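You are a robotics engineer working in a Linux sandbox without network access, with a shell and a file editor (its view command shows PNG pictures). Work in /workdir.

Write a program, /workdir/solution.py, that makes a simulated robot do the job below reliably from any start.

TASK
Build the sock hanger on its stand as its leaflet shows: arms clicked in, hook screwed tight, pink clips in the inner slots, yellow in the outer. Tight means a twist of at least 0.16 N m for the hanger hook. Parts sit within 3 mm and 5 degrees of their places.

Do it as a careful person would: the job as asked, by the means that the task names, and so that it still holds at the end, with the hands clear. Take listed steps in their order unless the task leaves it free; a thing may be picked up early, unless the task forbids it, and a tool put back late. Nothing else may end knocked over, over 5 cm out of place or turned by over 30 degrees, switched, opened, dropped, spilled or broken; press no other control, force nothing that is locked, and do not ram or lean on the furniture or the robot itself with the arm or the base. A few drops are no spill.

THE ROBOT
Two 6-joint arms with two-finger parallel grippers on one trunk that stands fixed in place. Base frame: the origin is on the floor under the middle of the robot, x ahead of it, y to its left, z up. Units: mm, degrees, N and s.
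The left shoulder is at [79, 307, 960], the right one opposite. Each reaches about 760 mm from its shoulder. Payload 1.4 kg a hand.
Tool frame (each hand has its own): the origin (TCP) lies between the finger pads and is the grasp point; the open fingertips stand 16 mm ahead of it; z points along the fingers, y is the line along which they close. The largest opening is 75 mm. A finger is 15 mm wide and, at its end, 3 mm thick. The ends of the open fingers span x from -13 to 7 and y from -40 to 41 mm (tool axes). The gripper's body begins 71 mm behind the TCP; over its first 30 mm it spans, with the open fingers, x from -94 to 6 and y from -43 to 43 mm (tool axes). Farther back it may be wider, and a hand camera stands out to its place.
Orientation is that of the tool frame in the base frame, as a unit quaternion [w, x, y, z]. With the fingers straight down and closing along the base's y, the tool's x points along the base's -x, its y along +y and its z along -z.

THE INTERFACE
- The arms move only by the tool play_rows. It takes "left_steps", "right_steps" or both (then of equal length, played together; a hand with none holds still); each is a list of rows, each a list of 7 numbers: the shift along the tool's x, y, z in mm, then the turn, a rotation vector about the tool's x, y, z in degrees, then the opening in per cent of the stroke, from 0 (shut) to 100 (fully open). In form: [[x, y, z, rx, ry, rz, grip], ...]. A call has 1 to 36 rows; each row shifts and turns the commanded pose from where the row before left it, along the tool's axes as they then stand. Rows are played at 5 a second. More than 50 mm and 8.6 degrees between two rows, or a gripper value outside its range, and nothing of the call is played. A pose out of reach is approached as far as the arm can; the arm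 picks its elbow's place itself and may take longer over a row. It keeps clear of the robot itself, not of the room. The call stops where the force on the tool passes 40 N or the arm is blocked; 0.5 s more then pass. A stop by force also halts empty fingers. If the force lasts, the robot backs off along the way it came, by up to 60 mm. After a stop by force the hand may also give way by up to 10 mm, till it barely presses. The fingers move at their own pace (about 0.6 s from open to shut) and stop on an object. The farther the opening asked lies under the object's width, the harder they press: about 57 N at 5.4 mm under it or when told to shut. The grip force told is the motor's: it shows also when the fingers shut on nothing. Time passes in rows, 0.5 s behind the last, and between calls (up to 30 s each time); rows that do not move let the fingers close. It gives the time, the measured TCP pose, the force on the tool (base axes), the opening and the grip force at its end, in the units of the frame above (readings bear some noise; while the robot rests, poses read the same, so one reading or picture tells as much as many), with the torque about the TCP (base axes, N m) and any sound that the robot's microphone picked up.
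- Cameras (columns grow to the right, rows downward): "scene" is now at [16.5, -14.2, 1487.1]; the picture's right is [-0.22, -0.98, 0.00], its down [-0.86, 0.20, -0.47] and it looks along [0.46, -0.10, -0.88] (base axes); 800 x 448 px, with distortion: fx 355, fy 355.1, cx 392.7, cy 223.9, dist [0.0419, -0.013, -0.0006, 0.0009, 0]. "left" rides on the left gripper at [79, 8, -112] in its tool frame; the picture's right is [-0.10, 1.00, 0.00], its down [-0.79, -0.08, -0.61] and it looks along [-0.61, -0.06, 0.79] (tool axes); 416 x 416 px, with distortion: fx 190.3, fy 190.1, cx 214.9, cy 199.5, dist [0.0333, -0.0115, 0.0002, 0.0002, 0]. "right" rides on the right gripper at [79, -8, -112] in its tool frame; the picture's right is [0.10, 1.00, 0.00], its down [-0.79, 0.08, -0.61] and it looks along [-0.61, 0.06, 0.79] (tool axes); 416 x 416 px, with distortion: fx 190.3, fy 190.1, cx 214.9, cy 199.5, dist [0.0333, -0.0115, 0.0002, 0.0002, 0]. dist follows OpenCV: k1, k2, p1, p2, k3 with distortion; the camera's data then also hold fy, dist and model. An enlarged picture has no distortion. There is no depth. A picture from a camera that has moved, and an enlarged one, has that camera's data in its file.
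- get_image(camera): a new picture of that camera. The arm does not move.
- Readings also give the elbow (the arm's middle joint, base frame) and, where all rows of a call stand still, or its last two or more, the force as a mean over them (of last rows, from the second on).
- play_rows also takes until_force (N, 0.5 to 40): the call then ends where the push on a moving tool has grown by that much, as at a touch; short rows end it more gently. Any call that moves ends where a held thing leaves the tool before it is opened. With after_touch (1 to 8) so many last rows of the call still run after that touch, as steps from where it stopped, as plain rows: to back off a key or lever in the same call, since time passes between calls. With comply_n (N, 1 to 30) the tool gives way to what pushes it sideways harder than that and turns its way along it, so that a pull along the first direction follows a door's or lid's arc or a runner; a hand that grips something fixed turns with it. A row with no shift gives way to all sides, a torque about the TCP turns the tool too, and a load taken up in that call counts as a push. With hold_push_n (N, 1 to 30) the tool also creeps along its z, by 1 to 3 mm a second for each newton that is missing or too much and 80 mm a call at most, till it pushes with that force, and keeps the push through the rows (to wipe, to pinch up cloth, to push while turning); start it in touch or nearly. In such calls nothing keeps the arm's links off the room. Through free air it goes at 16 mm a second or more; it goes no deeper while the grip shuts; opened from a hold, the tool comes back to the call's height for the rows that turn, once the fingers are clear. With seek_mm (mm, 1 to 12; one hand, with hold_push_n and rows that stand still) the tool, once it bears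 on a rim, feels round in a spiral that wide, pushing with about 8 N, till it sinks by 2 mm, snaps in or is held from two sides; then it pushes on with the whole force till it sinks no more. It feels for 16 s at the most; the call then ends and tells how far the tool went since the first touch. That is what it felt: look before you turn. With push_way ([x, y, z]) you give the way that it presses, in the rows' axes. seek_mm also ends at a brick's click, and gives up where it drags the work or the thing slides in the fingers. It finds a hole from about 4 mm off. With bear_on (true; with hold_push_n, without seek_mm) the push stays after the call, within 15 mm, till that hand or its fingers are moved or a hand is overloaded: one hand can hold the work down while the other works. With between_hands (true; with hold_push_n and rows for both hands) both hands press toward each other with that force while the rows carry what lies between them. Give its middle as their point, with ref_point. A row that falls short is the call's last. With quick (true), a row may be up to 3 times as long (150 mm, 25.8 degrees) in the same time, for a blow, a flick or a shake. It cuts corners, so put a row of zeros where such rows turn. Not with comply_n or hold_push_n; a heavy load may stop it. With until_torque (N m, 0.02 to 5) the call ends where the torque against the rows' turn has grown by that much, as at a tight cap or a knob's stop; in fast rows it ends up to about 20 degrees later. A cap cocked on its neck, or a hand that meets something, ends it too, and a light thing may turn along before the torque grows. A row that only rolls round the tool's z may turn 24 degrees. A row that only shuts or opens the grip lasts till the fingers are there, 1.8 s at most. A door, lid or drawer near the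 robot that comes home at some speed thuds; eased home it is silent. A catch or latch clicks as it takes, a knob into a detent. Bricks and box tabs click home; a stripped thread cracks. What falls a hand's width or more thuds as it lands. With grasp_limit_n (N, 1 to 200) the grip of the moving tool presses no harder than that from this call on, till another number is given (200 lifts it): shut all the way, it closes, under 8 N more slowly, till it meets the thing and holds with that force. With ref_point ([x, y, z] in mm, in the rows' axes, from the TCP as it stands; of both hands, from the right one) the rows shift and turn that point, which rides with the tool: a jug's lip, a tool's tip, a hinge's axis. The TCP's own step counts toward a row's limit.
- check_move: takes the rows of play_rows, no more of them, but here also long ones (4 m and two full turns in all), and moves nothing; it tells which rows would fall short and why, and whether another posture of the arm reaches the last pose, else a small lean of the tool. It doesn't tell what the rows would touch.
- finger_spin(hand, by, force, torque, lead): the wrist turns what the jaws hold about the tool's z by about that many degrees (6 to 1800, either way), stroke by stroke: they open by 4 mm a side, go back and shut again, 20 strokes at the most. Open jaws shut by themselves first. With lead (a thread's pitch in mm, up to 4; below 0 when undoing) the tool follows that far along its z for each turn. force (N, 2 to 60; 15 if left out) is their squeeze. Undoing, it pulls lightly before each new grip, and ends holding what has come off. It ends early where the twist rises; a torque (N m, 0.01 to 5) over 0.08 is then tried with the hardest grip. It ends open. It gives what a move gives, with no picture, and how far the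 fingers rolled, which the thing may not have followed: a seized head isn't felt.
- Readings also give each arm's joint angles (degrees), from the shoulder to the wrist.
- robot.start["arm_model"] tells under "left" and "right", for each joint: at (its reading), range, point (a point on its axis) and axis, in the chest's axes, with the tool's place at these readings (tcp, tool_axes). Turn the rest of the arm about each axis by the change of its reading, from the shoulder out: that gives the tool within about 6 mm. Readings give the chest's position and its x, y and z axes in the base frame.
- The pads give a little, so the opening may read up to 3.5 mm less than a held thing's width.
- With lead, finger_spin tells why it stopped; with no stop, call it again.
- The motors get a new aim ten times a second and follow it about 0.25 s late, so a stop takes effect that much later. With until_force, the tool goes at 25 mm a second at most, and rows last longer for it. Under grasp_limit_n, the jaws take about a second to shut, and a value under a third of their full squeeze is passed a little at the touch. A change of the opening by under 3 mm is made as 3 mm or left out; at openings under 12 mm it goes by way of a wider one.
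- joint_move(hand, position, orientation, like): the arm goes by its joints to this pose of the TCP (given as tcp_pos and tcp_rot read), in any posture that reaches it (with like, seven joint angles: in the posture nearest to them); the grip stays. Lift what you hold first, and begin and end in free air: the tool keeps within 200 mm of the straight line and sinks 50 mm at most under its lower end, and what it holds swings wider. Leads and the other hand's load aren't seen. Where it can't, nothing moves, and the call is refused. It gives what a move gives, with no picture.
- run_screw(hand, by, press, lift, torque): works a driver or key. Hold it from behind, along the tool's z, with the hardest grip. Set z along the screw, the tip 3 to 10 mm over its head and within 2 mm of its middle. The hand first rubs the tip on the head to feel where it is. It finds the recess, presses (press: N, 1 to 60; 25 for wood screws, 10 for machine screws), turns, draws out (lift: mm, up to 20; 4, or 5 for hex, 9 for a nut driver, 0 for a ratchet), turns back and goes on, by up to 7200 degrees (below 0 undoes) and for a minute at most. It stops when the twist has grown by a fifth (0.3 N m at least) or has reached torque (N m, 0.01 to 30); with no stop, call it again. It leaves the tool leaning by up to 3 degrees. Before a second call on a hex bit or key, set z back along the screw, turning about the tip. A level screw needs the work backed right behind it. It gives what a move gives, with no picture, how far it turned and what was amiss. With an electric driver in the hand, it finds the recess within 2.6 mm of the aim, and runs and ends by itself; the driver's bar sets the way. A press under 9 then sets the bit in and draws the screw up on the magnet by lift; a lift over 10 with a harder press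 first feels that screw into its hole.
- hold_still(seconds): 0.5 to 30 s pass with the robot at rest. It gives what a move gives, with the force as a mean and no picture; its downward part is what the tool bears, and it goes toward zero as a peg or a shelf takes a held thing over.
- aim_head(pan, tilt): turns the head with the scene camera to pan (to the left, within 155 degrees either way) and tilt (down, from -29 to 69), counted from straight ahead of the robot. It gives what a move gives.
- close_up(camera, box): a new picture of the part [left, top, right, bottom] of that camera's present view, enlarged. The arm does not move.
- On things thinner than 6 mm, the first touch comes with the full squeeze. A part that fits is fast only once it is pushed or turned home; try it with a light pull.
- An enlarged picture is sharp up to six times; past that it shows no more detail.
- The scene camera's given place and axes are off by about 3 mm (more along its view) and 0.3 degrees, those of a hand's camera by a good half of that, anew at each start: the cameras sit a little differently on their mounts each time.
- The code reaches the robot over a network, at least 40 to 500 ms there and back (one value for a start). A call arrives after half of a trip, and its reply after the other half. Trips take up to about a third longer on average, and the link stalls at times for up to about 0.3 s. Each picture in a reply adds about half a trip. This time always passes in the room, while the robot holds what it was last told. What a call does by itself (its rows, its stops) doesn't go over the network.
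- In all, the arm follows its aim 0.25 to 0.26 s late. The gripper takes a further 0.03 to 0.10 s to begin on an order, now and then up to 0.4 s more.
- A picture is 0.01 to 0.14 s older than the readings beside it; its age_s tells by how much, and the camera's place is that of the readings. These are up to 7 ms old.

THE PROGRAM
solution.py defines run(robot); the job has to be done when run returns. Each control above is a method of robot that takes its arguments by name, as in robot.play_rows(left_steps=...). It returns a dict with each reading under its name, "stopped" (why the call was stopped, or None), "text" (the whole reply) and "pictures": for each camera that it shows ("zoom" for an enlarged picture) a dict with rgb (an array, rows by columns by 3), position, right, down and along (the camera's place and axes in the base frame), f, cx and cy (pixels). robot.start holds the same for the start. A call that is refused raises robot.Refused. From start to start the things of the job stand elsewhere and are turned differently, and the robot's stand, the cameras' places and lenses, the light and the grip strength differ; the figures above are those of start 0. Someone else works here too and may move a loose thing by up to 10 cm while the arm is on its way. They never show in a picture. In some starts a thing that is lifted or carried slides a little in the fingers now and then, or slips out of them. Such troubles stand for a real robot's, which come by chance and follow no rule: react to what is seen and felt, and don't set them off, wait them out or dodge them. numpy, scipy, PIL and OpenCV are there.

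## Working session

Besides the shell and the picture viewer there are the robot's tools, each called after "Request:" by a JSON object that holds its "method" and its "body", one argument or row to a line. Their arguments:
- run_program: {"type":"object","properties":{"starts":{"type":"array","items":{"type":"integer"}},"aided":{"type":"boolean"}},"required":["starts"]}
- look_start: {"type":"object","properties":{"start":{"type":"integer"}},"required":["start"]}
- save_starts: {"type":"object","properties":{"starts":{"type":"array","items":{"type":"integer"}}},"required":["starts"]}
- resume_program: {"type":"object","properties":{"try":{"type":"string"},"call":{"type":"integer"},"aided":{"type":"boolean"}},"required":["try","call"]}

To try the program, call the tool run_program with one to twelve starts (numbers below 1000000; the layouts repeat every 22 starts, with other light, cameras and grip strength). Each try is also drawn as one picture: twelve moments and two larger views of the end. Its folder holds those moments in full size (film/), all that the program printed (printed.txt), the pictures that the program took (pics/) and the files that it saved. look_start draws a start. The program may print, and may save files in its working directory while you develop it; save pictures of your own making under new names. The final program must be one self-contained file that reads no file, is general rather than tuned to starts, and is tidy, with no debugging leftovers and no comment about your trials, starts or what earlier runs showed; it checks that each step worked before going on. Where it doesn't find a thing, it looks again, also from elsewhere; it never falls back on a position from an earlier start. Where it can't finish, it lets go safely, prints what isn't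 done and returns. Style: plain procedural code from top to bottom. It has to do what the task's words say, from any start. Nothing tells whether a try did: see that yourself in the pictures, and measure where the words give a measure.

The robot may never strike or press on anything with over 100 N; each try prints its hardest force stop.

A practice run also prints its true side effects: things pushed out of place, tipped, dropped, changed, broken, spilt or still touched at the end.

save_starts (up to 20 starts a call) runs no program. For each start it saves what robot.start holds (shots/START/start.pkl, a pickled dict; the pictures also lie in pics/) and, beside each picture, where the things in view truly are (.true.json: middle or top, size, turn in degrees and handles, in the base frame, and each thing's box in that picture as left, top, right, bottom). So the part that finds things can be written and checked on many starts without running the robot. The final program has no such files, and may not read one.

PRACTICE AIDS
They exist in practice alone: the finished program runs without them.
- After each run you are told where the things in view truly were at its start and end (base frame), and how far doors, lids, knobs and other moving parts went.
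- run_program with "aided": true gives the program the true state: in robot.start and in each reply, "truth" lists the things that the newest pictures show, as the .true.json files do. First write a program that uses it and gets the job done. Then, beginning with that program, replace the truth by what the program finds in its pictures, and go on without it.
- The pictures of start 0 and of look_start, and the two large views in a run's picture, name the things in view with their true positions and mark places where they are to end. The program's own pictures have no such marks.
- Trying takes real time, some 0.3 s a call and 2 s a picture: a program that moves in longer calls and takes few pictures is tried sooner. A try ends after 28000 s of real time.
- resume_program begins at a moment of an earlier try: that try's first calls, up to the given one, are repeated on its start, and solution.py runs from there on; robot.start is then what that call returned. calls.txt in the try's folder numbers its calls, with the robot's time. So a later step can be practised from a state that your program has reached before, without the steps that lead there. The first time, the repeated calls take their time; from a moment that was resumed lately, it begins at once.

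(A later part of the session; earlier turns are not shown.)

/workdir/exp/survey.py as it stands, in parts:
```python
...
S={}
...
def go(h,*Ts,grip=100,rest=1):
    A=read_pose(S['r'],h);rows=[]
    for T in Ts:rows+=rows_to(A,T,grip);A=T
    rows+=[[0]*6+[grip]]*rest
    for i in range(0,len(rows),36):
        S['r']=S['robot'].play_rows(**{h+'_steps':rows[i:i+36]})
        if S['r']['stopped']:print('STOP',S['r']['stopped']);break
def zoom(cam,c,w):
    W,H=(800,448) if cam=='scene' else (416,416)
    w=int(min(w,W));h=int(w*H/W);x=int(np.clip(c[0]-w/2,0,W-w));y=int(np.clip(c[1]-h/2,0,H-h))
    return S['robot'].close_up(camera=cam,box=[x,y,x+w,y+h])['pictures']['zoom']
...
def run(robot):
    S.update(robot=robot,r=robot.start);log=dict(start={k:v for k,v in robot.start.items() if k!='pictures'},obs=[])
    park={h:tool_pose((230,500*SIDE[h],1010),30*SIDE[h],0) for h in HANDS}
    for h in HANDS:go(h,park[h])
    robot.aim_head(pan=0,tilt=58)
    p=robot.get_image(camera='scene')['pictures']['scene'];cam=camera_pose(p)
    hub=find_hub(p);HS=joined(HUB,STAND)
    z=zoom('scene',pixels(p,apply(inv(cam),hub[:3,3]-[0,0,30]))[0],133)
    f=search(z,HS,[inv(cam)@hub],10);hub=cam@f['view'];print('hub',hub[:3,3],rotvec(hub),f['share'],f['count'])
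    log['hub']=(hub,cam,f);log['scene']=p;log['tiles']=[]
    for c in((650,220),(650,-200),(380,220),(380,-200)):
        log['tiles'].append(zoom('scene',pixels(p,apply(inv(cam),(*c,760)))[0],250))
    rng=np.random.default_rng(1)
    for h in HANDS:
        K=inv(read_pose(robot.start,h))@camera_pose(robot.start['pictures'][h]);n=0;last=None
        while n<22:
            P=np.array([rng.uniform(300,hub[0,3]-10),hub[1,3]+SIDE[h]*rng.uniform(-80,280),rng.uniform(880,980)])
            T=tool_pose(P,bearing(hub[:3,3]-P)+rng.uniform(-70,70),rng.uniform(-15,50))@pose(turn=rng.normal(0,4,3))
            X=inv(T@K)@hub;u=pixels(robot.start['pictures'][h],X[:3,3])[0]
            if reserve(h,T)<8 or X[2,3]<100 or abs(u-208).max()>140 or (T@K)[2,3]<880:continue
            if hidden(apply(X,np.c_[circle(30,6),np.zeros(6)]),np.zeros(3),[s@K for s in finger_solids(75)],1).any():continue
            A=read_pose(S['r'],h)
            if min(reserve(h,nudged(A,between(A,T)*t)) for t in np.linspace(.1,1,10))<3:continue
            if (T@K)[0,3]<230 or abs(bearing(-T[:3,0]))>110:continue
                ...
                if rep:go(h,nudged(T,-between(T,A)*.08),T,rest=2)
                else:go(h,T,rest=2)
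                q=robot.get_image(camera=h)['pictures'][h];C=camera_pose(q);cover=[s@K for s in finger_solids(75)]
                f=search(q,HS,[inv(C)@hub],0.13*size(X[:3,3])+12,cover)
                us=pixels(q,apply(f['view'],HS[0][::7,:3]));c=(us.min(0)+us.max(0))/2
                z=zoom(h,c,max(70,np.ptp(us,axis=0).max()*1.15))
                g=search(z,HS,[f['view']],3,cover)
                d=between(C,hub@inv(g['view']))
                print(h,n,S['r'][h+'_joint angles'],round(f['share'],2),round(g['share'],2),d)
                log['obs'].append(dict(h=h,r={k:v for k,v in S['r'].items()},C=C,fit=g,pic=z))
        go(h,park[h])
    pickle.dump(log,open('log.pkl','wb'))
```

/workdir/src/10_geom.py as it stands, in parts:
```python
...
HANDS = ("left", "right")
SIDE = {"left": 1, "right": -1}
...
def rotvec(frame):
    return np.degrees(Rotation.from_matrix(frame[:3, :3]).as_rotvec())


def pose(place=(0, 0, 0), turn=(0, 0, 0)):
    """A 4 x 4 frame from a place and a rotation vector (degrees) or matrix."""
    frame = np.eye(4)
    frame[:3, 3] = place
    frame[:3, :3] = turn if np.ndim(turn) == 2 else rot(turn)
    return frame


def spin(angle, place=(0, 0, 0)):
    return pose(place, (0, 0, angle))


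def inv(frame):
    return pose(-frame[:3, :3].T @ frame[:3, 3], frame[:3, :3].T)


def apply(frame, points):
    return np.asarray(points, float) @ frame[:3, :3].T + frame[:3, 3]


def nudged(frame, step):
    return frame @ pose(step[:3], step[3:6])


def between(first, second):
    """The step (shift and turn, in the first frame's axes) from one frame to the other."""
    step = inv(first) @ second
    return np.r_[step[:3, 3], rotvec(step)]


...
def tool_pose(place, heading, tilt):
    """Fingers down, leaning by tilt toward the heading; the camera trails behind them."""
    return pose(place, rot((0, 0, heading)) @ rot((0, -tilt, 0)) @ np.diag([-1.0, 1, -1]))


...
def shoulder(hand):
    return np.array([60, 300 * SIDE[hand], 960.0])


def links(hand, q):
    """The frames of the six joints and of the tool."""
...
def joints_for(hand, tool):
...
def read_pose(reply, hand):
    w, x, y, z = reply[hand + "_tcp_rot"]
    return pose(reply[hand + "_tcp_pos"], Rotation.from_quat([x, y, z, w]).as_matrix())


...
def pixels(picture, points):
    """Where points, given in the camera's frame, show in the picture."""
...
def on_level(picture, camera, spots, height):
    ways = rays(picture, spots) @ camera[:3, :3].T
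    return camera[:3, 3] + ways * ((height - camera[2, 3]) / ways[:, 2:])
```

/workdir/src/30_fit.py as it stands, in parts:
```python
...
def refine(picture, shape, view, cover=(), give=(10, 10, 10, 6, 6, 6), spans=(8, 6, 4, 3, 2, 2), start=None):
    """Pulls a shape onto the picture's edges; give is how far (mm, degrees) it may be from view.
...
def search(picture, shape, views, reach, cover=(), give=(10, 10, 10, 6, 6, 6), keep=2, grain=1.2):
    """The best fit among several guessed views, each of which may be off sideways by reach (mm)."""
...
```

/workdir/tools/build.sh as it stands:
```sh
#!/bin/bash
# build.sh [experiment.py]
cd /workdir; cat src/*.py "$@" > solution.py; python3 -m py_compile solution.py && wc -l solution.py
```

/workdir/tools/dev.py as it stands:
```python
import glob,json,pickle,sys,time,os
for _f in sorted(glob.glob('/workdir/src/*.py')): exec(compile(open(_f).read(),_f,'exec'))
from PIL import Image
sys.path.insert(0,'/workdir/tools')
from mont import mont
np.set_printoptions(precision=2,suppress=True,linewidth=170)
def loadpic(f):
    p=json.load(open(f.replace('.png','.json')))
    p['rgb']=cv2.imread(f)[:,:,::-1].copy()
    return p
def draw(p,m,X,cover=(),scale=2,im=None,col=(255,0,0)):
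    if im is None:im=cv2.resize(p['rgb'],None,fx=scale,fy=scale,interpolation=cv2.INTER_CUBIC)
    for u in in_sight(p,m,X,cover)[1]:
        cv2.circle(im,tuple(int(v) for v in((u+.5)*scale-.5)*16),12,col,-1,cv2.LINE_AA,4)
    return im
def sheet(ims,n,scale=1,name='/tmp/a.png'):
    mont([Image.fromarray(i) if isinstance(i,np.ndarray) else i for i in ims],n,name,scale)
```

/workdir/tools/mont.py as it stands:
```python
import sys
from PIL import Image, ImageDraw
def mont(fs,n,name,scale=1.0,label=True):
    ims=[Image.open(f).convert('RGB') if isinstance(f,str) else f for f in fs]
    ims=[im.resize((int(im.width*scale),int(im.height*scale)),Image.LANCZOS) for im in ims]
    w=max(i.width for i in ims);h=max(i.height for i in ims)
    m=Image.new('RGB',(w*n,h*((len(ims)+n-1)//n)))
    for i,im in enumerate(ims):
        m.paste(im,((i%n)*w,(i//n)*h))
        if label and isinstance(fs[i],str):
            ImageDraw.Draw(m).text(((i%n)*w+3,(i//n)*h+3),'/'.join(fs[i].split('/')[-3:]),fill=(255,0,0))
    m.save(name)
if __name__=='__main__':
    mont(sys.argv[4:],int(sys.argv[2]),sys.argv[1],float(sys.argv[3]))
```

```bash
cd /workdir; cat > tools/cal1.py <<'E'
exec(open('/workdir/tools/dev.py').read())
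def moments(h,q):
    F=links(h,q);c=[apply(F[1],(0,0,140)),apply(F[2],(130,0,50)),apply(F[3],(0,0,-50)),apply(F[5],(0,0,-60))];m=[1.2,1.0,.4,.8];own=[1,2,3,5]
    ax=[F[0][:3,2]*-SIDE[h],F[1][:3,1],F[2][:3,1],F[3][:3,1],F[4][:3,0]*SIDE[h],F[5][:3,2]*SIDE[h]]
    return np.array([sum(np.cross(ci-F[j][:3,3],[0,0,-9.81*mi])@ax[j]/1000 for ci,mi,o in zip(c,m,own) if o>=j) for j in range(6)])
def fitlog(f,use,verbose=True):
    L=pickle.load(open(f,'rb'));hub=L['hub'][0];hub=spin(rotvec(hub)[2],(*hub[:2,3],hub[2,3]));out={}
    for h in HANDS:
        O=[o for o in L['obs'] if o['h']==h and o['fit']['share']>.75]
        Q=[np.delete(o['r'][h+'_joint angles'],2) for o in O]
        Q=[joints_for(h,read_pose(o['r'],h)) for o in O]
        M=[moments(h,q) for q in Q]
        D=[np.sign(q-p) for p,q in zip([Q[0]]+Q,Q)]
        sig=np.r_[[3]*6,[2]*3,[.3]*3,[5]*3,[.4]*3,np.array([1]*6)*use[0],np.array([.02]*6)*use[1],np.array([.3]*6)*use[2],np.array([.3]*6)*use[3]]+1e-6
        def err(x,i):
            o=O[i];q=Q[i];T=read_pose(o['r'],h);K=inv(T)@o['C']
            dq=x[:6]+x[18:24]*M[i]+x[24:30]*(q-np.mean(Q,0))+x[30:36]*D[i]+x[36:42]*np.tanh(M[i]/.05)
            C=pose(x[12:15])@pose(shoulder(h),x[15:18])@pose(-shoulder(h))@links(h,q+dq)[-1]@nudged(K,x[6:12])
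            return between(o['fit']['view'],inv(C)@hub)
        W=[np.linalg.cholesky(np.linalg.inv(np.linalg.inv(o['fit']['info'])+np.diag([.2,.2,.2,.1,.1,.1])**2)).T for o in O]
        o=least_squares(lambda y:np.r_[np.concatenate([W[i]@err(y*sig,i) for i in range(len(O))]),y],np.zeros(42),loss='soft_l1')
        x=o.x*sig;E=np.array([err(x,i) for i in range(len(O))])
        print(f[-20:-8],h,use,'rms',np.sqrt((E**2).mean(0)),'max',abs(E).max(0))
        if verbose:
            print('   off',x[:6],'cam',x[6:12],'base',x[12:18])
            for k,n in enumerate(('comp','scale','lash','glash')):
                if use[k]:print('   ',n,x[18+6*k:24+6*k]*(100 if k==1 else 1))
        out[h]=(x,E,O,Q,M)
    return out
if __name__=='__main__':
  for f in sys.argv[1:]:
    for use in((0,0,0,0),(1,0,0,0),(1,1,0,0),(1,0,1,0),(1,1,1,1)):fitlog(f,use)
E
python3 tools/cal1.py runs/011_start0/log.pkl runs/011_start2/log.pkl; grep hub runs/011_start*/printed.txt
```

```text
s/011_start0 left (0, 0, 0, 0) rms [1.05 0.66 0.59 0.12 0.09 0.16] max [2.68 1.74 1.08 0.33 0.26 0.42]
   off [-0.13  1.    0.01  2.87  0.87 -0.26] cam [ 0.2   2.22 -2.48 -0.04 -0.02 -0.  ] base [10.45 -2.54 -7.82 -0.2  -0.95  0.  ]
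s/011_start0 right (0, 0, 0, 0) rms [0.74 1.11 0.58 0.12 0.13 0.14] max [1.78 2.84 1.38 0.26 0.38 0.32]
   off [-0.08  0.22 -0.28 -1.78 -1.61  2.03] cam [ 0.52  1.33  0.   -0.13 -0.2  -0.16] base [-6.84 -3.68 -6.15 -0.24 -0.38 -0.  ]
s/011_start0 left (1, 0, 0, 0) rms [0.94 0.58 0.41 0.05 0.06 0.13] max [2.3  1.56 0.95 0.1  0.13 0.41]
   off [-0.11  0.33  0.44  2.76  0.92 -0.26] cam [-0.15 -0.76  0.49 -0.21 -0.    0.02] base [11.31 -2.84 -5.02 -0.31 -0.94  0.  ]
    comp [-0.    0.04 -0.01  0.58  1.48  0.  ]
s/011_start0 right (1, 0, 0, 0) rms [0.52 0.96 0.42 0.08 0.08 0.14] max [1.61 2.02 0.79 0.24 0.18 0.38]
   off [-0.15 -0.68 -0.12 -1.81 -1.64  2.  ] cam [ 0.47 -1.04  2.84 -0.07 -0.12 -0.1 ] base [-6.08 -3.37 -5.05 -0.19 -0.6  -0.  ]
    comp [0.   0.06 0.05 0.5  0.73 0.  ]
s/011_start0 left (1, 1, 0, 0) rms [0.94 0.54 0.43 0.06 0.06 0.13] max [2.17 1.42 0.97 0.12 0.14 0.41]
   off [-0.12  0.65  0.43  2.85  0.97 -0.27] cam [-0.14 -0.83  0.48 -0.21 -0.    0.02] base [11.69 -3.22 -5.12 -0.29 -0.93  0.  ]
    comp [-0.   -0.02  0.02  0.34  0.14  0.  ]
    scale [ 0.1   0.44 -0.34 -0.48 -0.92  0.02]
s/011_start0 right (1, 1, 0, 0) rms [0.36 0.95 0.33 0.09 0.09 0.15] max [1.26 2.15 0.87 0.21 0.21 0.37]
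   off [-0.18  0.05  1.16 -2.73 -1.51  1.95] cam [ 0.49 -2.19  3.04 -0.15 -0.11 -0.1 ] base [-5.46 -2.75 -1.24 -0.16 -0.56 -0.  ]
    comp [-0.   -0.04 -0.09  1.37 -0.28 -0.  ]
    scale [ 0.14  0.74 -0.26  0.81 -0.68  0.15]
s/011_start0 left (1, 0, 1, 0) rms [0.78 0.43 0.38 0.06 0.06 0.11] max [1.76 1.04 0.83 0.11 0.15 0.23]
   off [-0.14  0.21 -0.02  2.89  0.97 -0.27] cam [-0.38 -0.44  0.17 -0.16 -0.02  0.01] base [11.34 -2.98 -6.03 -0.32 -0.91  0.  ]
    comp [-0.    0.05  0.06  0.52  1.13 -0.  ]
    lash [-0.07 -0.02  0.   -0.01 -0.05 -0.04]
s/011_start0 right (1, 0, 1, 0) rms [0.5  0.78 0.37 0.08 0.07 0.13] max [1.42 1.53 0.73 0.17 0.14 0.33]
   off [-0.13 -0.4   0.16 -1.78 -1.62  1.98] cam [ 0.42 -0.64  2.46 -0.13 -0.14 -0.1 ] base [-6.34 -3.46 -5.51 -0.16 -0.7  -0.  ]
    comp [-0.    0.06 -0.04  0.51  0.76  0.  ]
    lash [-0.07 -0.05 -0.   -0.01 -0.1  -0.09]
s/011_start0 left (1, 1, 1, 1) rms [0.78 0.39 0.38 0.06 0.06 0.11] max [1.77 0.97 1.   0.13 0.14 0.24]
   off [-0.13  0.71  0.25  2.45  0.99 -0.25] cam [-0.4  -0.93  0.49 -0.19  0.    0.02] base [11.35 -2.81 -4.01 -0.29 -0.89  0.  ]
    comp [ 0.   -0.01  0.06  0.37 -0.04  0.  ]
    scale [-0.01  0.24 -0.41 -0.37 -0.91  0.01]
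    lash [-0.06 -0.02  0.03  0.03 -0.05 -0.04]
    glash [0.   0.01 0.   0.19 0.   0.  ]
s/011_start0 right (1, 1, 1, 1) rms [0.33 0.7  0.27 0.09 0.08 0.16] max [0.79 1.58 0.72 0.24 0.18 0.34]
   off [-0.11  0.32  0.79 -2.4  -1.53  1.96] cam [ 0.39 -1.24  2.29 -0.19 -0.17 -0.14] base [-5.04 -3.05 -3.11 -0.12 -0.7  -0.  ]
    comp [-0.   -0.06 -0.04  0.7  -0.46 -0.  ]
    scale [ 0.3   0.88 -0.36  0.18 -0.67  0.39]
    lash [-0.08 -0.04 -0.01 -0.01 -0.1  -0.1 ]
    glash [-0.    0.    0.01  0.14  0.05  0.  ]
s/011_start2 left (0, 0, 0, 0) rms [1.03 0.63 0.57 0.13 0.08 0.14] max [2.05 1.46 1.03 0.34 0.16 0.34]
   off [ 0.29  0.98 -0.07 -0.22  1.47  1.41] cam [ 2.04  2.15 -9.22  0.09 -0.02 -0.14] base [-4.01 -0.64  0.9   0.1  -0.78 -0.  ]
s/011_start2 right (0, 0, 0, 0) rms [0.76 1.31 0.77 0.1  0.18 0.14] max [1.49 2.7  2.21 0.19 0.48 0.36]
   off [ 0.12  0.68 -0.96  3.28  0.35  1.84] cam [ 0.13  1.2   1.69  0.02 -0.08 -0.03] base [ 5.82  1.09 -5.27  0.05 -0.66  0.  ]
s/011_start2 left (1, 0, 0, 0) rms [0.96 0.52 0.51 0.05 0.05 0.11] max [1.68 1.03 1.05 0.12 0.11 0.31]
   off [ 0.28  0.25  0.42 -0.26  1.45  1.4 ] cam [ 1.59  0.66 -6.49  0.03  0.   -0.1 ] base [-3.67 -0.41  1.31 -0.   -0.84 -0.01]
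    comp [ 0.    0.04 -0.02  0.43  1.17  0.  ]
s/011_start2 right (1, 0, 0, 0) rms [0.53 1.17 0.41 0.06 0.08 0.12] max [1.44 2.44 1.06 0.16 0.15 0.3 ]
   off [ 0.15  0.06 -0.34  3.05  0.37  1.86] cam [-0.06 -1.66  5.01 -0.04 -0.06  0.  ] base [ 6.34  1.14 -2.23  0.14 -0.87  0.  ]
    comp [ 0.    0.05 -0.04  0.66  1.52 -0.  ]
s/011_start2 left (1, 1, 0, 0) rms [0.92 0.54 0.4  0.04 0.06 0.11] max [1.56 1.04 0.83 0.09 0.14 0.3 ]
   off [ 0.36 -2.08  1.53  0.48  1.41  1.45] cam [ 1.83  1.58 -6.67  0.08  0.04 -0.08] base [-3.64 -0.01 -1.7  -0.02 -0.81 -0.01]
    comp [ 0.    0.31 -0.33 -0.11  3.55  0.  ]
    scale [-0.06 -3.   -0.14 -0.71  1.68 -0.14]
s/011_start2 right (1, 1, 0, 0) rms [0.46 1.1  0.39 0.06 0.08 0.12] max [1.18 2.12 1.11 0.16 0.18 0.26]
   off [ 0.16  0.82 -0.46  2.72  0.57  1.87] cam [ 0.19 -2.16  5.58 -0.02 -0.05 -0.01] base [ 6.34  0.71 -0.06  0.18 -0.87  0.  ]
    comp [-0.   -0.05  0.06  0.55 -2.38 -0.  ]
    scale [-0.02  0.84 -0.37 -0.31 -2.78 -0.06]
s/011_start2 left (1, 0, 1, 0) rms [0.89 0.54 0.39 0.05 0.06 0.1 ] max [1.66 1.4  1.2  0.12 0.12 0.25]
   off [ 0.26  0.13  0.98 -0.27  1.39  1.38] cam [ 1.02  0.17 -5.76 -0.05  0.06 -0.04] base [-3.58  0.1   2.56 -0.01 -0.83 -0.  ]
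    comp [ 0.    0.05 -0.12  0.41  1.63  0.  ]
    lash [-0.04 -0.05 -0.03 -0.04 -0.06 -0.06]
s/011_start2 right (1, 0, 1, 0) rms [0.46 1.17 0.4  0.06 0.07 0.12] max [1.31 2.47 1.09 0.15 0.15 0.24]
   off [ 0.18 -0.12 -0.56  3.25  0.41  1.9 ] cam [-0.05 -1.42  4.84  0.01 -0.07 -0.01] base [ 6.44  0.99 -3.44  0.17 -0.82  0.  ]
    comp [-0.    0.06 -0.03  0.62  1.24  0.  ]
    lash [ 0.   -0.03 -0.   -0.03 -0.02 -0.04]
s/011_start2 left (1, 1, 1, 1) rms [0.86 0.46 0.32 0.05 0.05 0.1 ] max [2.17 0.94 0.75 0.15 0.11 0.2 ]
   off [ 0.32 -1.59  1.89  0.33  1.36  1.41] cam [ 1.35  1.25 -6.5  -0.05  0.09 -0.03] base [-2.67 -0.32 -0.75 -0.01 -0.75 -0.01]
    comp [ 0.    0.22 -0.33 -0.02  3.88  0.  ]
    scale [ 0.14 -2.03 -0.28 -0.61  2.4  -0.16]
    lash [-0.06 -0.04 -0.03 -0.04 -0.02 -0.05]
    glash [ 0.   -0.01  0.02 -0.01  0.21  0.  ]
s/011_start2 right (1, 1, 1, 1) rms [0.29 1.06 0.3  0.06 0.09 0.11] max [0.59 2.01 0.95 0.14 0.22 0.23]
   off [0.22 0.33 0.03 2.63 0.57 1.92] cam [ 0.2  -2.03  5.21 -0.   -0.1  -0.05] base [ 7.07  0.56 -0.96  0.17 -0.71  0.  ]
    comp [ 0.   -0.02 -0.05  0.62 -2.72  0.  ]
    scale [ 0.12  0.57 -0.38 -0.17 -2.42  0.05]
    lash [-0.01 -0.02  0.   -0.03 -0.05 -0.02]
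    glash [-0.    0.    0.    0.21  0.08  0.  ]
runs/011_start0/printed.txt:hub [555.83 -68.89 807.78] [-0.2   0.03 30.22] 0.9330543933054394 956
runs/011_start2/printed.txt:hub [601.95 -68.35 814.11] [ 0.1   0.25 30.01] 0.9291581108829569 974
```

```bash
cd /workdir/runs/010_start0/pics; ls | tail -44 | grep png | tr '\n' ' '; python3 ../../../tools/mont.py /tmp/a.png 3 1.3 068_zoom.png 071_zoom.png 075_zoom.png 069_zoom.png 072_zoom.png 076_zoom.png; cat 068_zoom.json 069_zoom.json; cat ../../../tools/e5.py
```

```text
055_zoom.png 056_left.png 057_zoom.png 060_left.png 062_left.png 064_left.png 068_zoom.png 069_zoom.png 071_zoom.png 072_zoom.png 075_zoom.png 076_zoom.png 080_zoom.png 081_zoom.png 083_zoom.png 084_zoom.png 086_zoom.png 087_zoom.png 091_scene.png 092_zoom.png 094_scene.png 095_zoom.png {"position": [282.8, 176.6, 975.7], "right": [0.5402, 0.8371, 0.0868], "down": [-0.0164, -0.0927, 0.9956], "along": [0.8414, -0.5392, -0.0363], "f": 497.4, "cx": 207.7, "cy": 155.0, "age_s": 0.039}{"position": [282.8, 176.6, 975.7], "right": [0.5402, 0.8371, 0.0868], "down": [-0.0164, -0.0927, 0.9956], "along": [0.8414, -0.5392, -0.0363], "f": 223.7, "cx": 207.9, "cy": 173.2, "age_s": 0.029}def run(robot):
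    init(robot)
    h='left'
    A=pose((355,129,738),rot((0,0,-85)))
    for yaw,tilt in((-85,-25),(-5,-20),(0,10),(-130,0)):
        R=toolR(yaw,tilt);c=np.array([79,8,-112.]);al=np.array([-.61,-.06,.79])
        P=app(A,(25,0,10));U=pose(P-R@(c+al*190),R);print(ik(h,U))
        go(h,U,wait=2);show(h)
        p=pic(h)
    for yaw,tilt in((-85,-25),(-5,-25),(0,10),(-130,0),(-40,25)):
        R=toolR(yaw,tilt);al=unit([-.25,-.06,.97])
        P=app(A,(20,0,10));U=pose(P-R@(c+al*185),R);print(ik(h,U))
        go(h,U,wait=2);show(h)
        lookat(h,P-[0,0,5],150);lookat(h,app(A,(-3,0,5)),50);lookat(h,app(A,(50,0,5)),50);lookat(h,app(A,(-50,0,0)),50)
    go(h,pose((350,200,950),toolR(-20,0)),wait=2);pic(h);go(h,S.cmd[h],grip=50,wait=4);pic(h);go(h,S.cmd[h],grip=0,wait=4);pic(h)
    go(h,pose((400,100,960),toolR(-30,55)),grip=100,wait=4)
    for g in(100,50,0):
        go(h,S.cmd[h],grip=g,wait=4);show(h);zoom(h,(215,220),160);zoom(h,(215,230),360)
    go('right',pose((400,-100,960),toolR(30,55)),grip=100,wait=4);h='right'
    for g in(100,50,0):
        go(h,S.cmd[h],grip=g,wait=4);show(h);zoom(h,(215,220),160);zoom(h,(215,230),360)
    go('left',pose((330,80,900),toolR(-90,0)),grip=100,wait=4);show('left')
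    go('right',pose((250,-330,950),toolR(0,0)),grip=100,wait=4)
    lookat('scene',[330,80,1000],330)
    go('left',pose((450,120,880),toolR(-20,30)),grip=100,wait=4);show('left')
    lookat('scene',[400,150,950],330)
```

View /tmp/a.png

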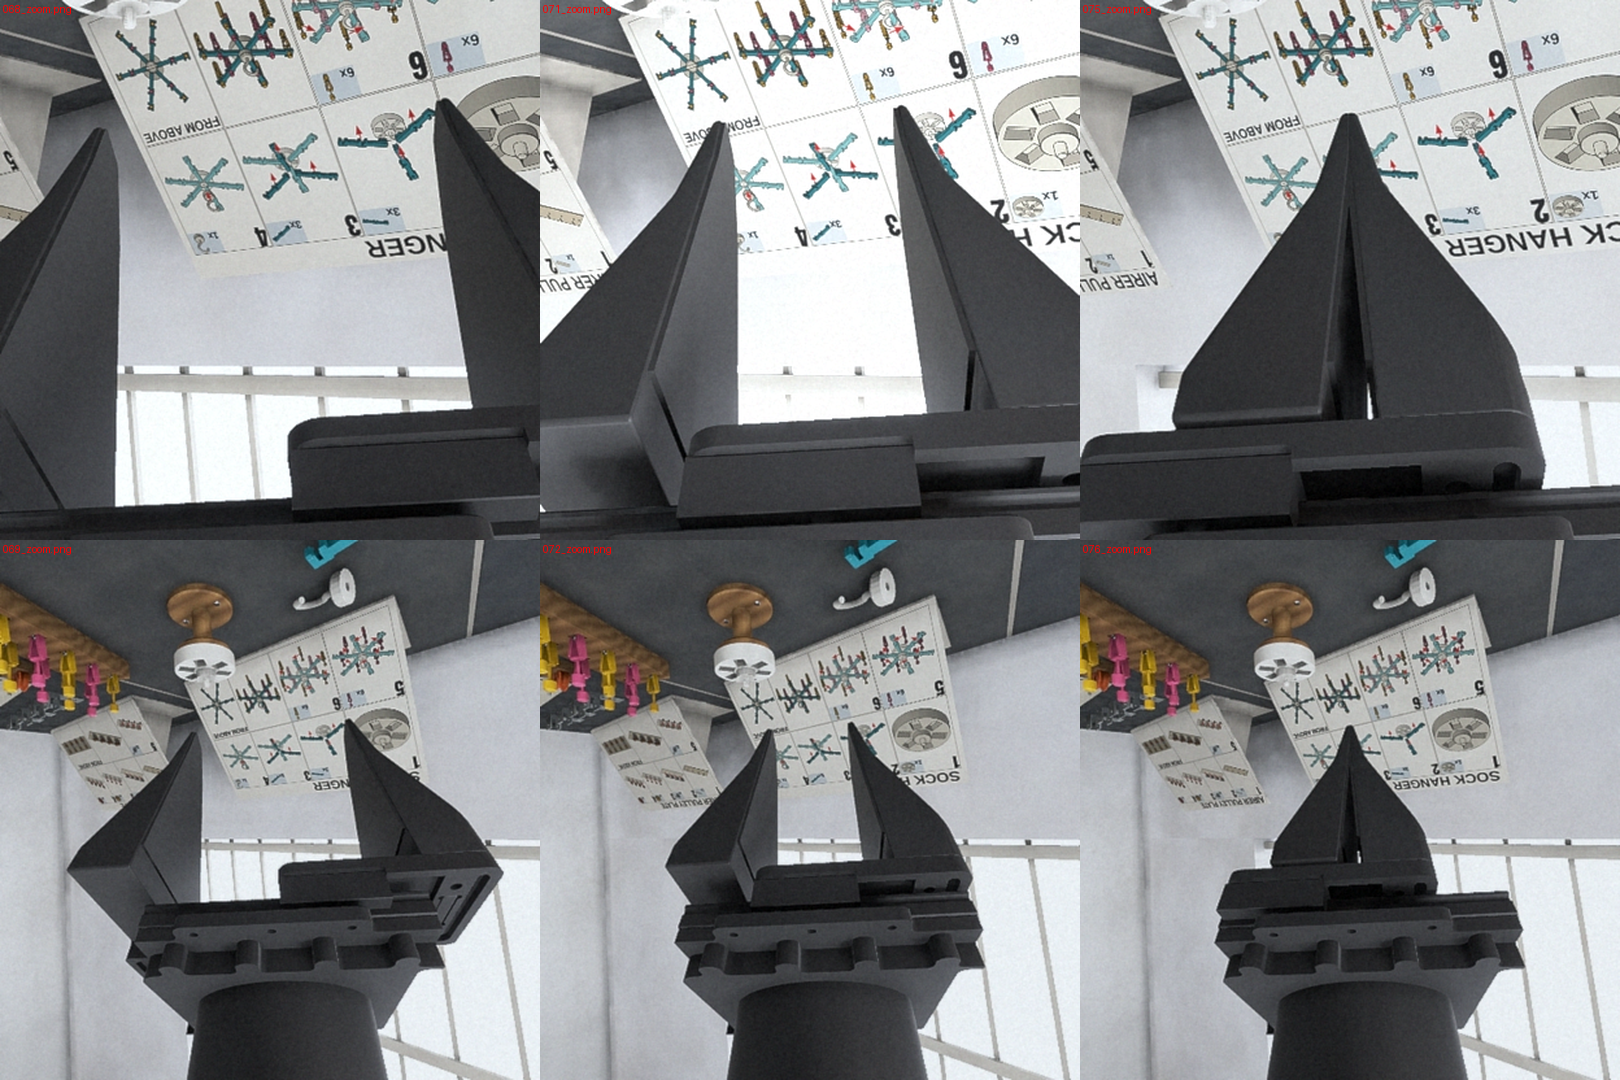

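```bash
cd /workdir; python3 - <<'E'
s=open('exp/survey.py').read()
s=s.replace("30*SIDE[h],0) for h in HANDS}","15*SIDE[h],0) for h in HANDS}")
s=s.replace("    for h in HANDS:go(h,park[h])\n","""    log['fingers']={}
    for h in HANDS:
        go(h,tool_pose((330,480*SIDE[h],1030),0,55),rest=2)
        log['fingers'][h]=[(zoom(h,(212,215),140),S['r'])]
        go(h,grip=40,rest=4);log['fingers'][h].append((zoom(h,(212,215),140),S['r']))
        go(h,park[h])
""")
s=s.replace("f=search(z,HS,[inv(cam)@hub],10);","f=search(z,HS,[inv(cam)@hub],10);hub=cam@f['view'];hub=spin(rotvec(hub)[2],on_level(z,cam,pixels(z,f['view'][:3,3]),806)[0]);f=refine(z,HS,inv(cam)@hub,give=(5,5,.01,.01,.01,5));")
s=s.replace("while n<22","while n<14").replace("n%7==0","n<0")
s=s.replace("                print(h,n,S['r'][h+'_joint angles'],round(f['share'],2),round(g['share'],2),d)\n","")
open('exp/survey.py','w').write(s)
E
tools/build.sh exp/survey.py
```

```text
459 solution.py
```

Request:
{"method": "run_program", "body": {
  "starts": [5,7,12,13,18,21]
}}

```text
start 5: the program ran to its end; ended at 144 s after 103 calls; force stops 0; side effects: none; picture: runs/012_start5/film.png
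truly, at the start (base frame, mm): hanger arm middle [381.0, 169.0, 738.0], turned -81.0 degrees; pink hanger clip middle [411.0, -183.0, 769.0], turned -101.0 degrees; yellow hanger clip middle [403.0, -226.0, 769.0], turned -101.0 degrees; hanger arm middle [461.0, 17.0, 726.0], turned -165.0 degrees; pink hanger clip middle [446.0, -235.0, 769.0], turned -101.0 degrees; yellow hanger clip middle [454.0, -191.0, 769.0], turned -101.0 degrees; hanger arm middle [444.0, 319.0, 726.0], turned 166.0 degrees; pink hanger clip middle [497.0, -200.0, 769.0], turned -101.0 degrees; yellow hanger clip middle [489.0, -243.0, 769.0], turned -101.0 degrees; hanger arm middle [524.0, 191.0, 738.0], turned -81.0 degrees; pink hanger clip middle [532.0, -251.0, 769.0], turned -101.0 degrees; yellow hanger clip middle [541.0, -208.0, 769.0], turned -101.0 degrees; hanger arm middle [571.0, 199.0, 738.0], turned -81.0 degrees; pink hanger clip middle [584.0, -217.0, 769.0], turned -101.0 degrees; yellow hanger clip middle [575.0, -260.0, 769.0], turned -101.0 degrees; hanger arm middle [619.0, 206.0, 738.0], turned -81.0 degrees
truly, at the end (base frame, mm): hanger arm middle [381.0, 169.0, 738.0], turned -81.0 degrees; pink hanger clip middle [411.0, -183.0, 769.0], turned -101.0 degrees; yellow hanger clip middle [403.0, -226.0, 769.0], turned -101.0 degrees; hanger arm middle [461.0, 17.0, 726.0], turned -165.0 degrees; pink hanger clip middle [446.0, -235.0, 769.0], turned -101.0 degrees; yellow hanger clip middle [454.0, -191.0, 769.0], turned -101.0 degrees; hanger arm middle [444.0, 319.0, 726.0], turned 166.0 degrees; pink hanger clip middle [497.0, -200.0, 769.0], turned -101.0 degrees; yellow hanger clip middle [489.0, -243.0, 769.0], turned -101.0 degrees; hanger arm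 middle [524.0, 191.0, 738.0], turned -81.0 degrees; pink hanger clip middle [532.0, -251.0, 769.0], turned -101.0 degrees; yellow hanger clip middle [541.0, -208.0, 769.0], turned -101.0 degrees; hanger arm middle [571.0, 199.0, 738.0], turned -81.0 degrees; pink hanger clip middle [584.0, -217.0, 769.0], turned -101.0 degrees; yellow hanger clip middle [575.0, -260.0, 769.0], turned -101.0 degrees; hanger arm middle [619.0, 206.0, 738.0], turned -81.0 degrees
hub [609.11 -20.71 806.  ] [ 0.    0.   29.78] 0.9272540983606558 976

start 7: the program ran to its end; ended at 110 s after 103 calls; force stops 0; side effects: none; picture: runs/012_start7/film.png
truly, at the start (base frame, mm): hanger arm middle [244.0, 93.0, 738.0], turned -41.0 degrees; pink hanger clip middle [424.0, -115.0, 769.0], turned -68.0 degrees; yellow hanger clip middle [441.0, -156.0, 769.0], turned -68.0 degrees; hanger arm middle [275.0, 129.0, 738.0], turned -41.0 degrees; pink hanger clip middle [482.0, -139.0, 769.0], turned -68.0 degrees; yellow hanger clip middle [465.0, -99.0, 769.0], turned -68.0 degrees; hanger arm middle [307.0, 165.0, 738.0], turned -41.0 degrees; pink hanger clip middle [506.0, -82.0, 769.0], turned -68.0 degrees; yellow hanger clip middle [522.0, -123.0, 769.0], turned -68.0 degrees; hanger arm middle [338.0, 201.0, 738.0], turned -41.0 degrees; pink hanger clip middle [563.0, -106.0, 769.0], turned -68.0 degrees; yellow hanger clip middle [546.0, -65.0, 769.0], turned -68.0 degrees; hanger arm middle [370.0, 237.0, 738.0], turned -41.0 degrees; pink hanger clip middle [587.0, -48.0, 769.0], turned -68.0 degrees; yellow hanger clip middle [604.0, -89.0, 769.0], turned -68.0 degrees; hanger arm middle [402.0, 273.0, 738.0], turned -41.0 degrees
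truly, at the end (base frame, mm): hanger arm middle [244.0, 93.0, 738.0], turned -41.0 degrees; pink hanger clip middle [424.0, -115.0, 769.0], turned -68.0 degrees; yellow hanger clip middle [441.0, -156.0, 769.0], turned -68.0 degrees; hanger arm middle [275.0, 129.0, 738.0], turned -41.0 degrees; pink hanger clip middle [482.0, -139.0, 769.0], turned -68.0 degrees; yellow hanger clip middle [465.0, -99.0, 769.0], turned -68.0 degrees; hanger arm middle [307.0, 165.0, 738.0], turned -41.0 degrees; pink hanger clip middle [506.0, -82.0, 769.0], turned -68.0 degrees; yellow hanger clip middle [522.0, -123.0, 769.0], turned -68.0 degrees; hanger arm middle [338.0, 201.0, 738.0], turned -41.0 degrees; pink hanger clip middle [563.0, -106.0, 769.0], turned -68.0 degrees; yellow hanger clip middle [546.0, -65.0, 769.0], turned -68.0 degrees; hanger arm middle [370.0, 237.0, 738.0], turned -41.0 degrees; pink hanger clip middle [587.0, -48.0, 769.0], turned -68.0 degrees; yellow hanger clip middle [604.0, -89.0, 769.0], turned -68.0 degrees; hanger arm middle [402.0, 273.0, 738.0], turned -41.0 degrees
hub [547.93  92.59 806.  ] [-0.    0.   14.77] 0.8884254431699687 959

start 12: the program ran to its end; ended at 102 s after 103 calls; force stops 0; side effects: none; picture: runs/012_start12/film.png
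truly, at the start (base frame, mm): hanger arm middle [479.0, 199.0, 738.0], turned -151.0 degrees; pink hanger clip middle [321.0, -64.0, 769.0], turned -140.0 degrees; yellow hanger clip middle [287.0, -92.0, 769.0], turned -140.0 degrees; hanger arm middle [593.0, 243.0, 726.0], turned -68.0 degrees; pink hanger clip middle [316.0, -126.0, 769.0], turned -140.0 degrees; yellow hanger clip middle [349.0, -98.0, 769.0], turned -140.0 degrees; hanger arm middle [525.0, 115.0, 738.0], turned -151.0 degrees; pink hanger clip middle [378.0, -131.0, 769.0], turned -140.0 degrees; yellow hanger clip middle [344.0, -160.0, 769.0], turned -140.0 degrees; hanger arm middle [548.0, 72.0, 738.0], turned -151.0 degrees; pink hanger clip middle [372.0, -193.0, 769.0], turned -140.0 degrees; yellow hanger clip middle [406.0, -165.0, 769.0], turned -140.0 degrees; hanger arm middle [571.0, 30.0, 738.0], turned -151.0 degrees; pink hanger clip middle [434.0, -199.0, 769.0], turned -140.0 degrees; yellow hanger clip middle [401.0, -227.0, 769.0], turned -140.0 degrees; hanger arm middle [593.0, -12.0, 738.0], turned -151.0 degrees
truly, at the end (base frame, mm): hanger arm middle [479.0, 199.0, 738.0], turned -151.0 degrees; pink hanger clip middle [321.0, -64.0, 769.0], turned -140.0 degrees; yellow hanger clip middle [287.0, -92.0, 769.0], turned -140.0 degrees; hanger arm middle [593.0, 243.0, 726.0], turned -68.0 degrees; pink hanger clip middle [316.0, -126.0, 769.0], turned -140.0 degrees; yellow hanger clip middle [349.0, -98.0, 769.0], turned -140.0 degrees; hanger arm middle [525.0, 115.0, 738.0], turned -151.0 degrees; pink hanger clip middle [378.0, -131.0, 769.0], turned -140.0 degrees; yellow hanger clip middle [344.0, -160.0, 769.0], turned -140.0 degrees; hanger arm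 middle [548.0, 72.0, 738.0], turned -151.0 degrees; pink hanger clip middle [372.0, -193.0, 769.0], turned -140.0 degrees; yellow hanger clip middle [406.0, -165.0, 769.0], turned -140.0 degrees; hanger arm middle [571.0, 30.0, 738.0], turned -151.0 degrees; pink hanger clip middle [434.0, -199.0, 769.0], turned -140.0 degrees; yellow hanger clip middle [401.0, -227.0, 769.0], turned -140.0 degrees; hanger arm middle [593.0, -12.0, 738.0], turned -151.0 degrees
hub [ 527.18 -125.31  806.  ] [ 0.    0.   44.93] 0.9006342494714588 946

start 13: the program ran to its end; ended at 145 s after 103 calls; force stops 0; side effects: none; picture: runs/012_start13/film.png
truly, at the start (base frame, mm): hanger arm middle [291.0, 173.0, 738.0], turned -72.0 degrees; pink hanger clip middle [350.0, -193.0, 769.0], turned -87.0 degrees; yellow hanger clip middle [352.0, -237.0, 769.0], turned -87.0 degrees; hanger arm middle [337.0, 188.0, 738.0], turned -72.0 degrees; pink hanger clip middle [396.0, -235.0, 769.0], turned -87.0 degrees; yellow hanger clip middle [394.0, -191.0, 769.0], turned -87.0 degrees; hanger arm middle [382.0, 204.0, 738.0], turned -72.0 degrees; pink hanger clip middle [437.0, -188.0, 769.0], turned -87.0 degrees; yellow hanger clip middle [440.0, -232.0, 769.0], turned -87.0 degrees; hanger arm middle [428.0, 219.0, 738.0], turned -72.0 degrees; pink hanger clip middle [484.0, -230.0, 769.0], turned -87.0 degrees; yellow hanger clip middle [481.0, -186.0, 769.0], turned -87.0 degrees; hanger arm middle [473.0, 234.0, 738.0], turned -72.0 degrees; pink hanger clip middle [525.0, -183.0, 769.0], turned -87.0 degrees; yellow hanger clip middle [528.0, -227.0, 769.0], turned -87.0 degrees; hanger arm middle [519.0, 249.0, 738.0], turned -72.0 degrees
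truly, at the end (base frame, mm): hanger arm middle [291.0, 173.0, 738.0], turned -72.0 degrees; pink hanger clip middle [350.0, -193.0, 769.0], turned -87.0 degrees; yellow hanger clip middle [352.0, -237.0, 769.0], turned -87.0 degrees; hanger arm middle [337.0, 188.0, 738.0], turned -72.0 degrees; pink hanger clip middle [396.0, -235.0, 769.0], turned -87.0 degrees; yellow hanger clip middle [394.0, -191.0, 769.0], turned -87.0 degrees; hanger arm middle [382.0, 204.0, 738.0], turned -72.0 degrees; pink hanger clip middle [437.0, -188.0, 769.0], turned -87.0 degrees; yellow hanger clip middle [440.0, -232.0, 769.0], turned -87.0 degrees; hanger arm middle [428.0, 219.0, 738.0], turned -72.0 degrees; pink hanger clip middle [484.0, -230.0, 769.0], turned -87.0 degrees; yellow hanger clip middle [481.0, -186.0, 769.0], turned -87.0 degrees; hanger arm middle [473.0, 234.0, 738.0], turned -72.0 degrees; pink hanger clip middle [525.0, -183.0, 769.0], turned -87.0 degrees; yellow hanger clip middle [528.0, -227.0, 769.0], turned -87.0 degrees; hanger arm middle [519.0, 249.0, 738.0], turned -72.0 degrees
hub [507.76  34.42 806.  ] [ 0.    0.   30.16] 0.9410503751339764 933

start 18: the program ran to its end; ended at 95 s after 103 calls; force stops 0; side effects: none; picture: runs/012_start18/film.png
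truly, at the start (base frame, mm): hanger arm middle [338.0, 192.0, 738.0], turned -95.0 degrees; pink hanger clip middle [354.0, -254.0, 769.0], turned -78.0 degrees; yellow hanger clip middle [363.0, -297.0, 769.0], turned -78.0 degrees; hanger arm middle [386.0, 188.0, 738.0], turned -95.0 degrees; pink hanger clip middle [406.0, -288.0, 769.0], turned -78.0 degrees; yellow hanger clip middle [397.0, -245.0, 769.0], turned -78.0 degrees; hanger arm middle [442.0, 9.0, 726.0], turned -161.0 degrees; pink hanger clip middle [440.0, -236.0, 769.0], turned -78.0 degrees; yellow hanger clip middle [449.0, -279.0, 769.0], turned -78.0 degrees; hanger arm middle [482.0, 179.0, 738.0], turned -95.0 degrees; pink hanger clip middle [492.0, -269.0, 769.0], turned -78.0 degrees; yellow hanger clip middle [483.0, -226.0, 769.0], turned -78.0 degrees; hanger arm middle [529.0, 174.0, 738.0], turned -95.0 degrees; pink hanger clip middle [526.0, -217.0, 769.0], turned -78.0 degrees; yellow hanger clip middle [535.0, -260.0, 769.0], turned -78.0 degrees; hanger arm middle [577.0, 170.0, 738.0], turned -95.0 degrees
truly, at the end (base frame, mm): hanger arm middle [338.0, 192.0, 738.0], turned -95.0 degrees; pink hanger clip middle [354.0, -254.0, 769.0], turned -78.0 degrees; yellow hanger clip middle [363.0, -297.0, 769.0], turned -78.0 degrees; hanger arm middle [386.0, 188.0, 738.0], turned -95.0 degrees; pink hanger clip middle [406.0, -288.0, 769.0], turned -78.0 degrees; yellow hanger clip middle [397.0, -245.0, 769.0], turned -78.0 degrees; hanger arm middle [442.0, 9.0, 726.0], turned -161.0 degrees; pink hanger clip middle [440.0, -236.0, 769.0], turned -78.0 degrees; yellow hanger clip middle [449.0, -279.0, 769.0], turned -78.0 degrees; hanger arm middle [482.0, 179.0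, 738.0], turned -95.0 degrees; pink hanger clip middle [492.0, -269.0, 769.0], turned -78.0 degrees; yellow hanger clip middle [483.0, -226.0, 769.0], turned -78.0 degrees; hanger arm middle [529.0, 174.0, 738.0], turned -95.0 degrees; pink hanger clip middle [526.0, -217.0, 769.0], turned -78.0 degrees; yellow hanger clip middle [535.0, -260.0, 769.0], turned -78.0 degrees; hanger arm middle [577.0, 170.0, 738.0], turned -95.0 degrees
hub [611.29 -65.72 806.  ] [ 0.  0. 30.] 0.8098663926002055 973

start 21: the program ran to its end; ended at 111 s after 103 calls; force stops 0; side effects: none; picture: runs/012_start21/film.png
truly, at the start (base frame, mm): hanger arm middle [345.0, 65.0, 738.0], turned -87.0 degrees; pink hanger clip middle [432.0, -229.0, 769.0], turned -101.0 degrees; yellow hanger clip middle [424.0, -272.0, 769.0], turned -101.0 degrees; hanger arm middle [393.0, 68.0, 738.0], turned -87.0 degrees; pink hanger clip middle [467.0, -281.0, 769.0], turned -101.0 degrees; yellow hanger clip middle [476.0, -237.0, 769.0], turned -101.0 degrees; hanger arm middle [441.0, 71.0, 738.0], turned -87.0 degrees; pink hanger clip middle [519.0, -245.0, 769.0], turned -101.0 degrees; yellow hanger clip middle [511.0, -289.0, 769.0], turned -101.0 degrees; hanger arm middle [489.0, 74.0, 738.0], turned -87.0 degrees; pink hanger clip middle [554.0, -297.0, 769.0], turned -101.0 degrees; yellow hanger clip middle [562.0, -254.0, 769.0], turned -101.0 degrees; hanger arm middle [537.0, 76.0, 738.0], turned -87.0 degrees; pink hanger clip middle [605.0, -262.0, 769.0], turned -101.0 degrees; yellow hanger clip middle [597.0, -305.0, 769.0], turned -101.0 degrees; hanger arm middle [619.0, 295.0, 726.0], turned 9.0 degrees
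truly, at the end (base frame, mm): hanger arm middle [345.0, 65.0, 738.0], turned -87.0 degrees; pink hanger clip middle [432.0, -229.0, 769.0], turned -101.0 degrees; yellow hanger clip middle [424.0, -272.0, 769.0], turned -101.0 degrees; hanger arm middle [393.0, 68.0, 738.0], turned -87.0 degrees; pink hanger clip middle [467.0, -281.0, 769.0], turned -101.0 degrees; yellow hanger clip middle [476.0, -237.0, 769.0], turned -101.0 degrees; hanger arm middle [441.0, 71.0, 738.0], turned -87.0 degrees; pink hanger clip middle [519.0, -245.0, 769.0], turned -101.0 degrees; yellow hanger clip middle [511.0, -289.0, 769.0], turned -101.0 degrees; hanger arm middle [489.0, 74.0, 738.0], turned -87.0 degrees; pink hanger clip middle [554.0, -297.0, 769.0], turned -101.0 degrees; yellow hanger clip middle [562.0, -254.0, 769.0], turned -101.0 degrees; hanger arm middle [537.0, 76.0, 738.0], turned -87.0 degrees; pink hanger clip middle [605.0, -262.0, 769.0], turned -101.0 degrees; yellow hanger clip middle [597.0, -305.0, 769.0], turned -101.0 degrees; hanger arm middle [619.0, 295.0, 726.0], turned 9.0 degrees
hub [613.1  -64.84 806.  ] [ 0.   -0.   29.74] 0.5527123848515865 977
```

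```bash
cd /workdir
cat > /tmp/t.py <<'E'
exec(open('/workdir/tools/dev.py').read())
ims=[]
for s in (5,7,12,13,18,21):
    L=pickle.load(open(f'/workdir/runs/012_start{s}/log.pkl','rb'))
    ims.append(L['scene']['rgb'][20:400,130:670])
sheet(ims,3,1.0)
ims=[]
for s in (5,7,12,13,18,21):
    L=pickle.load(open(f'/workdir/runs/012_start{s}/log.pkl','rb'))
    ims+=[L['fingers'][h][0][0]['rgb'] for h in HANDS]
sheet(ims,6,.55,'/tmp/b.png')
E
python3 /tmp/t.py
```

```text
(no output)
```

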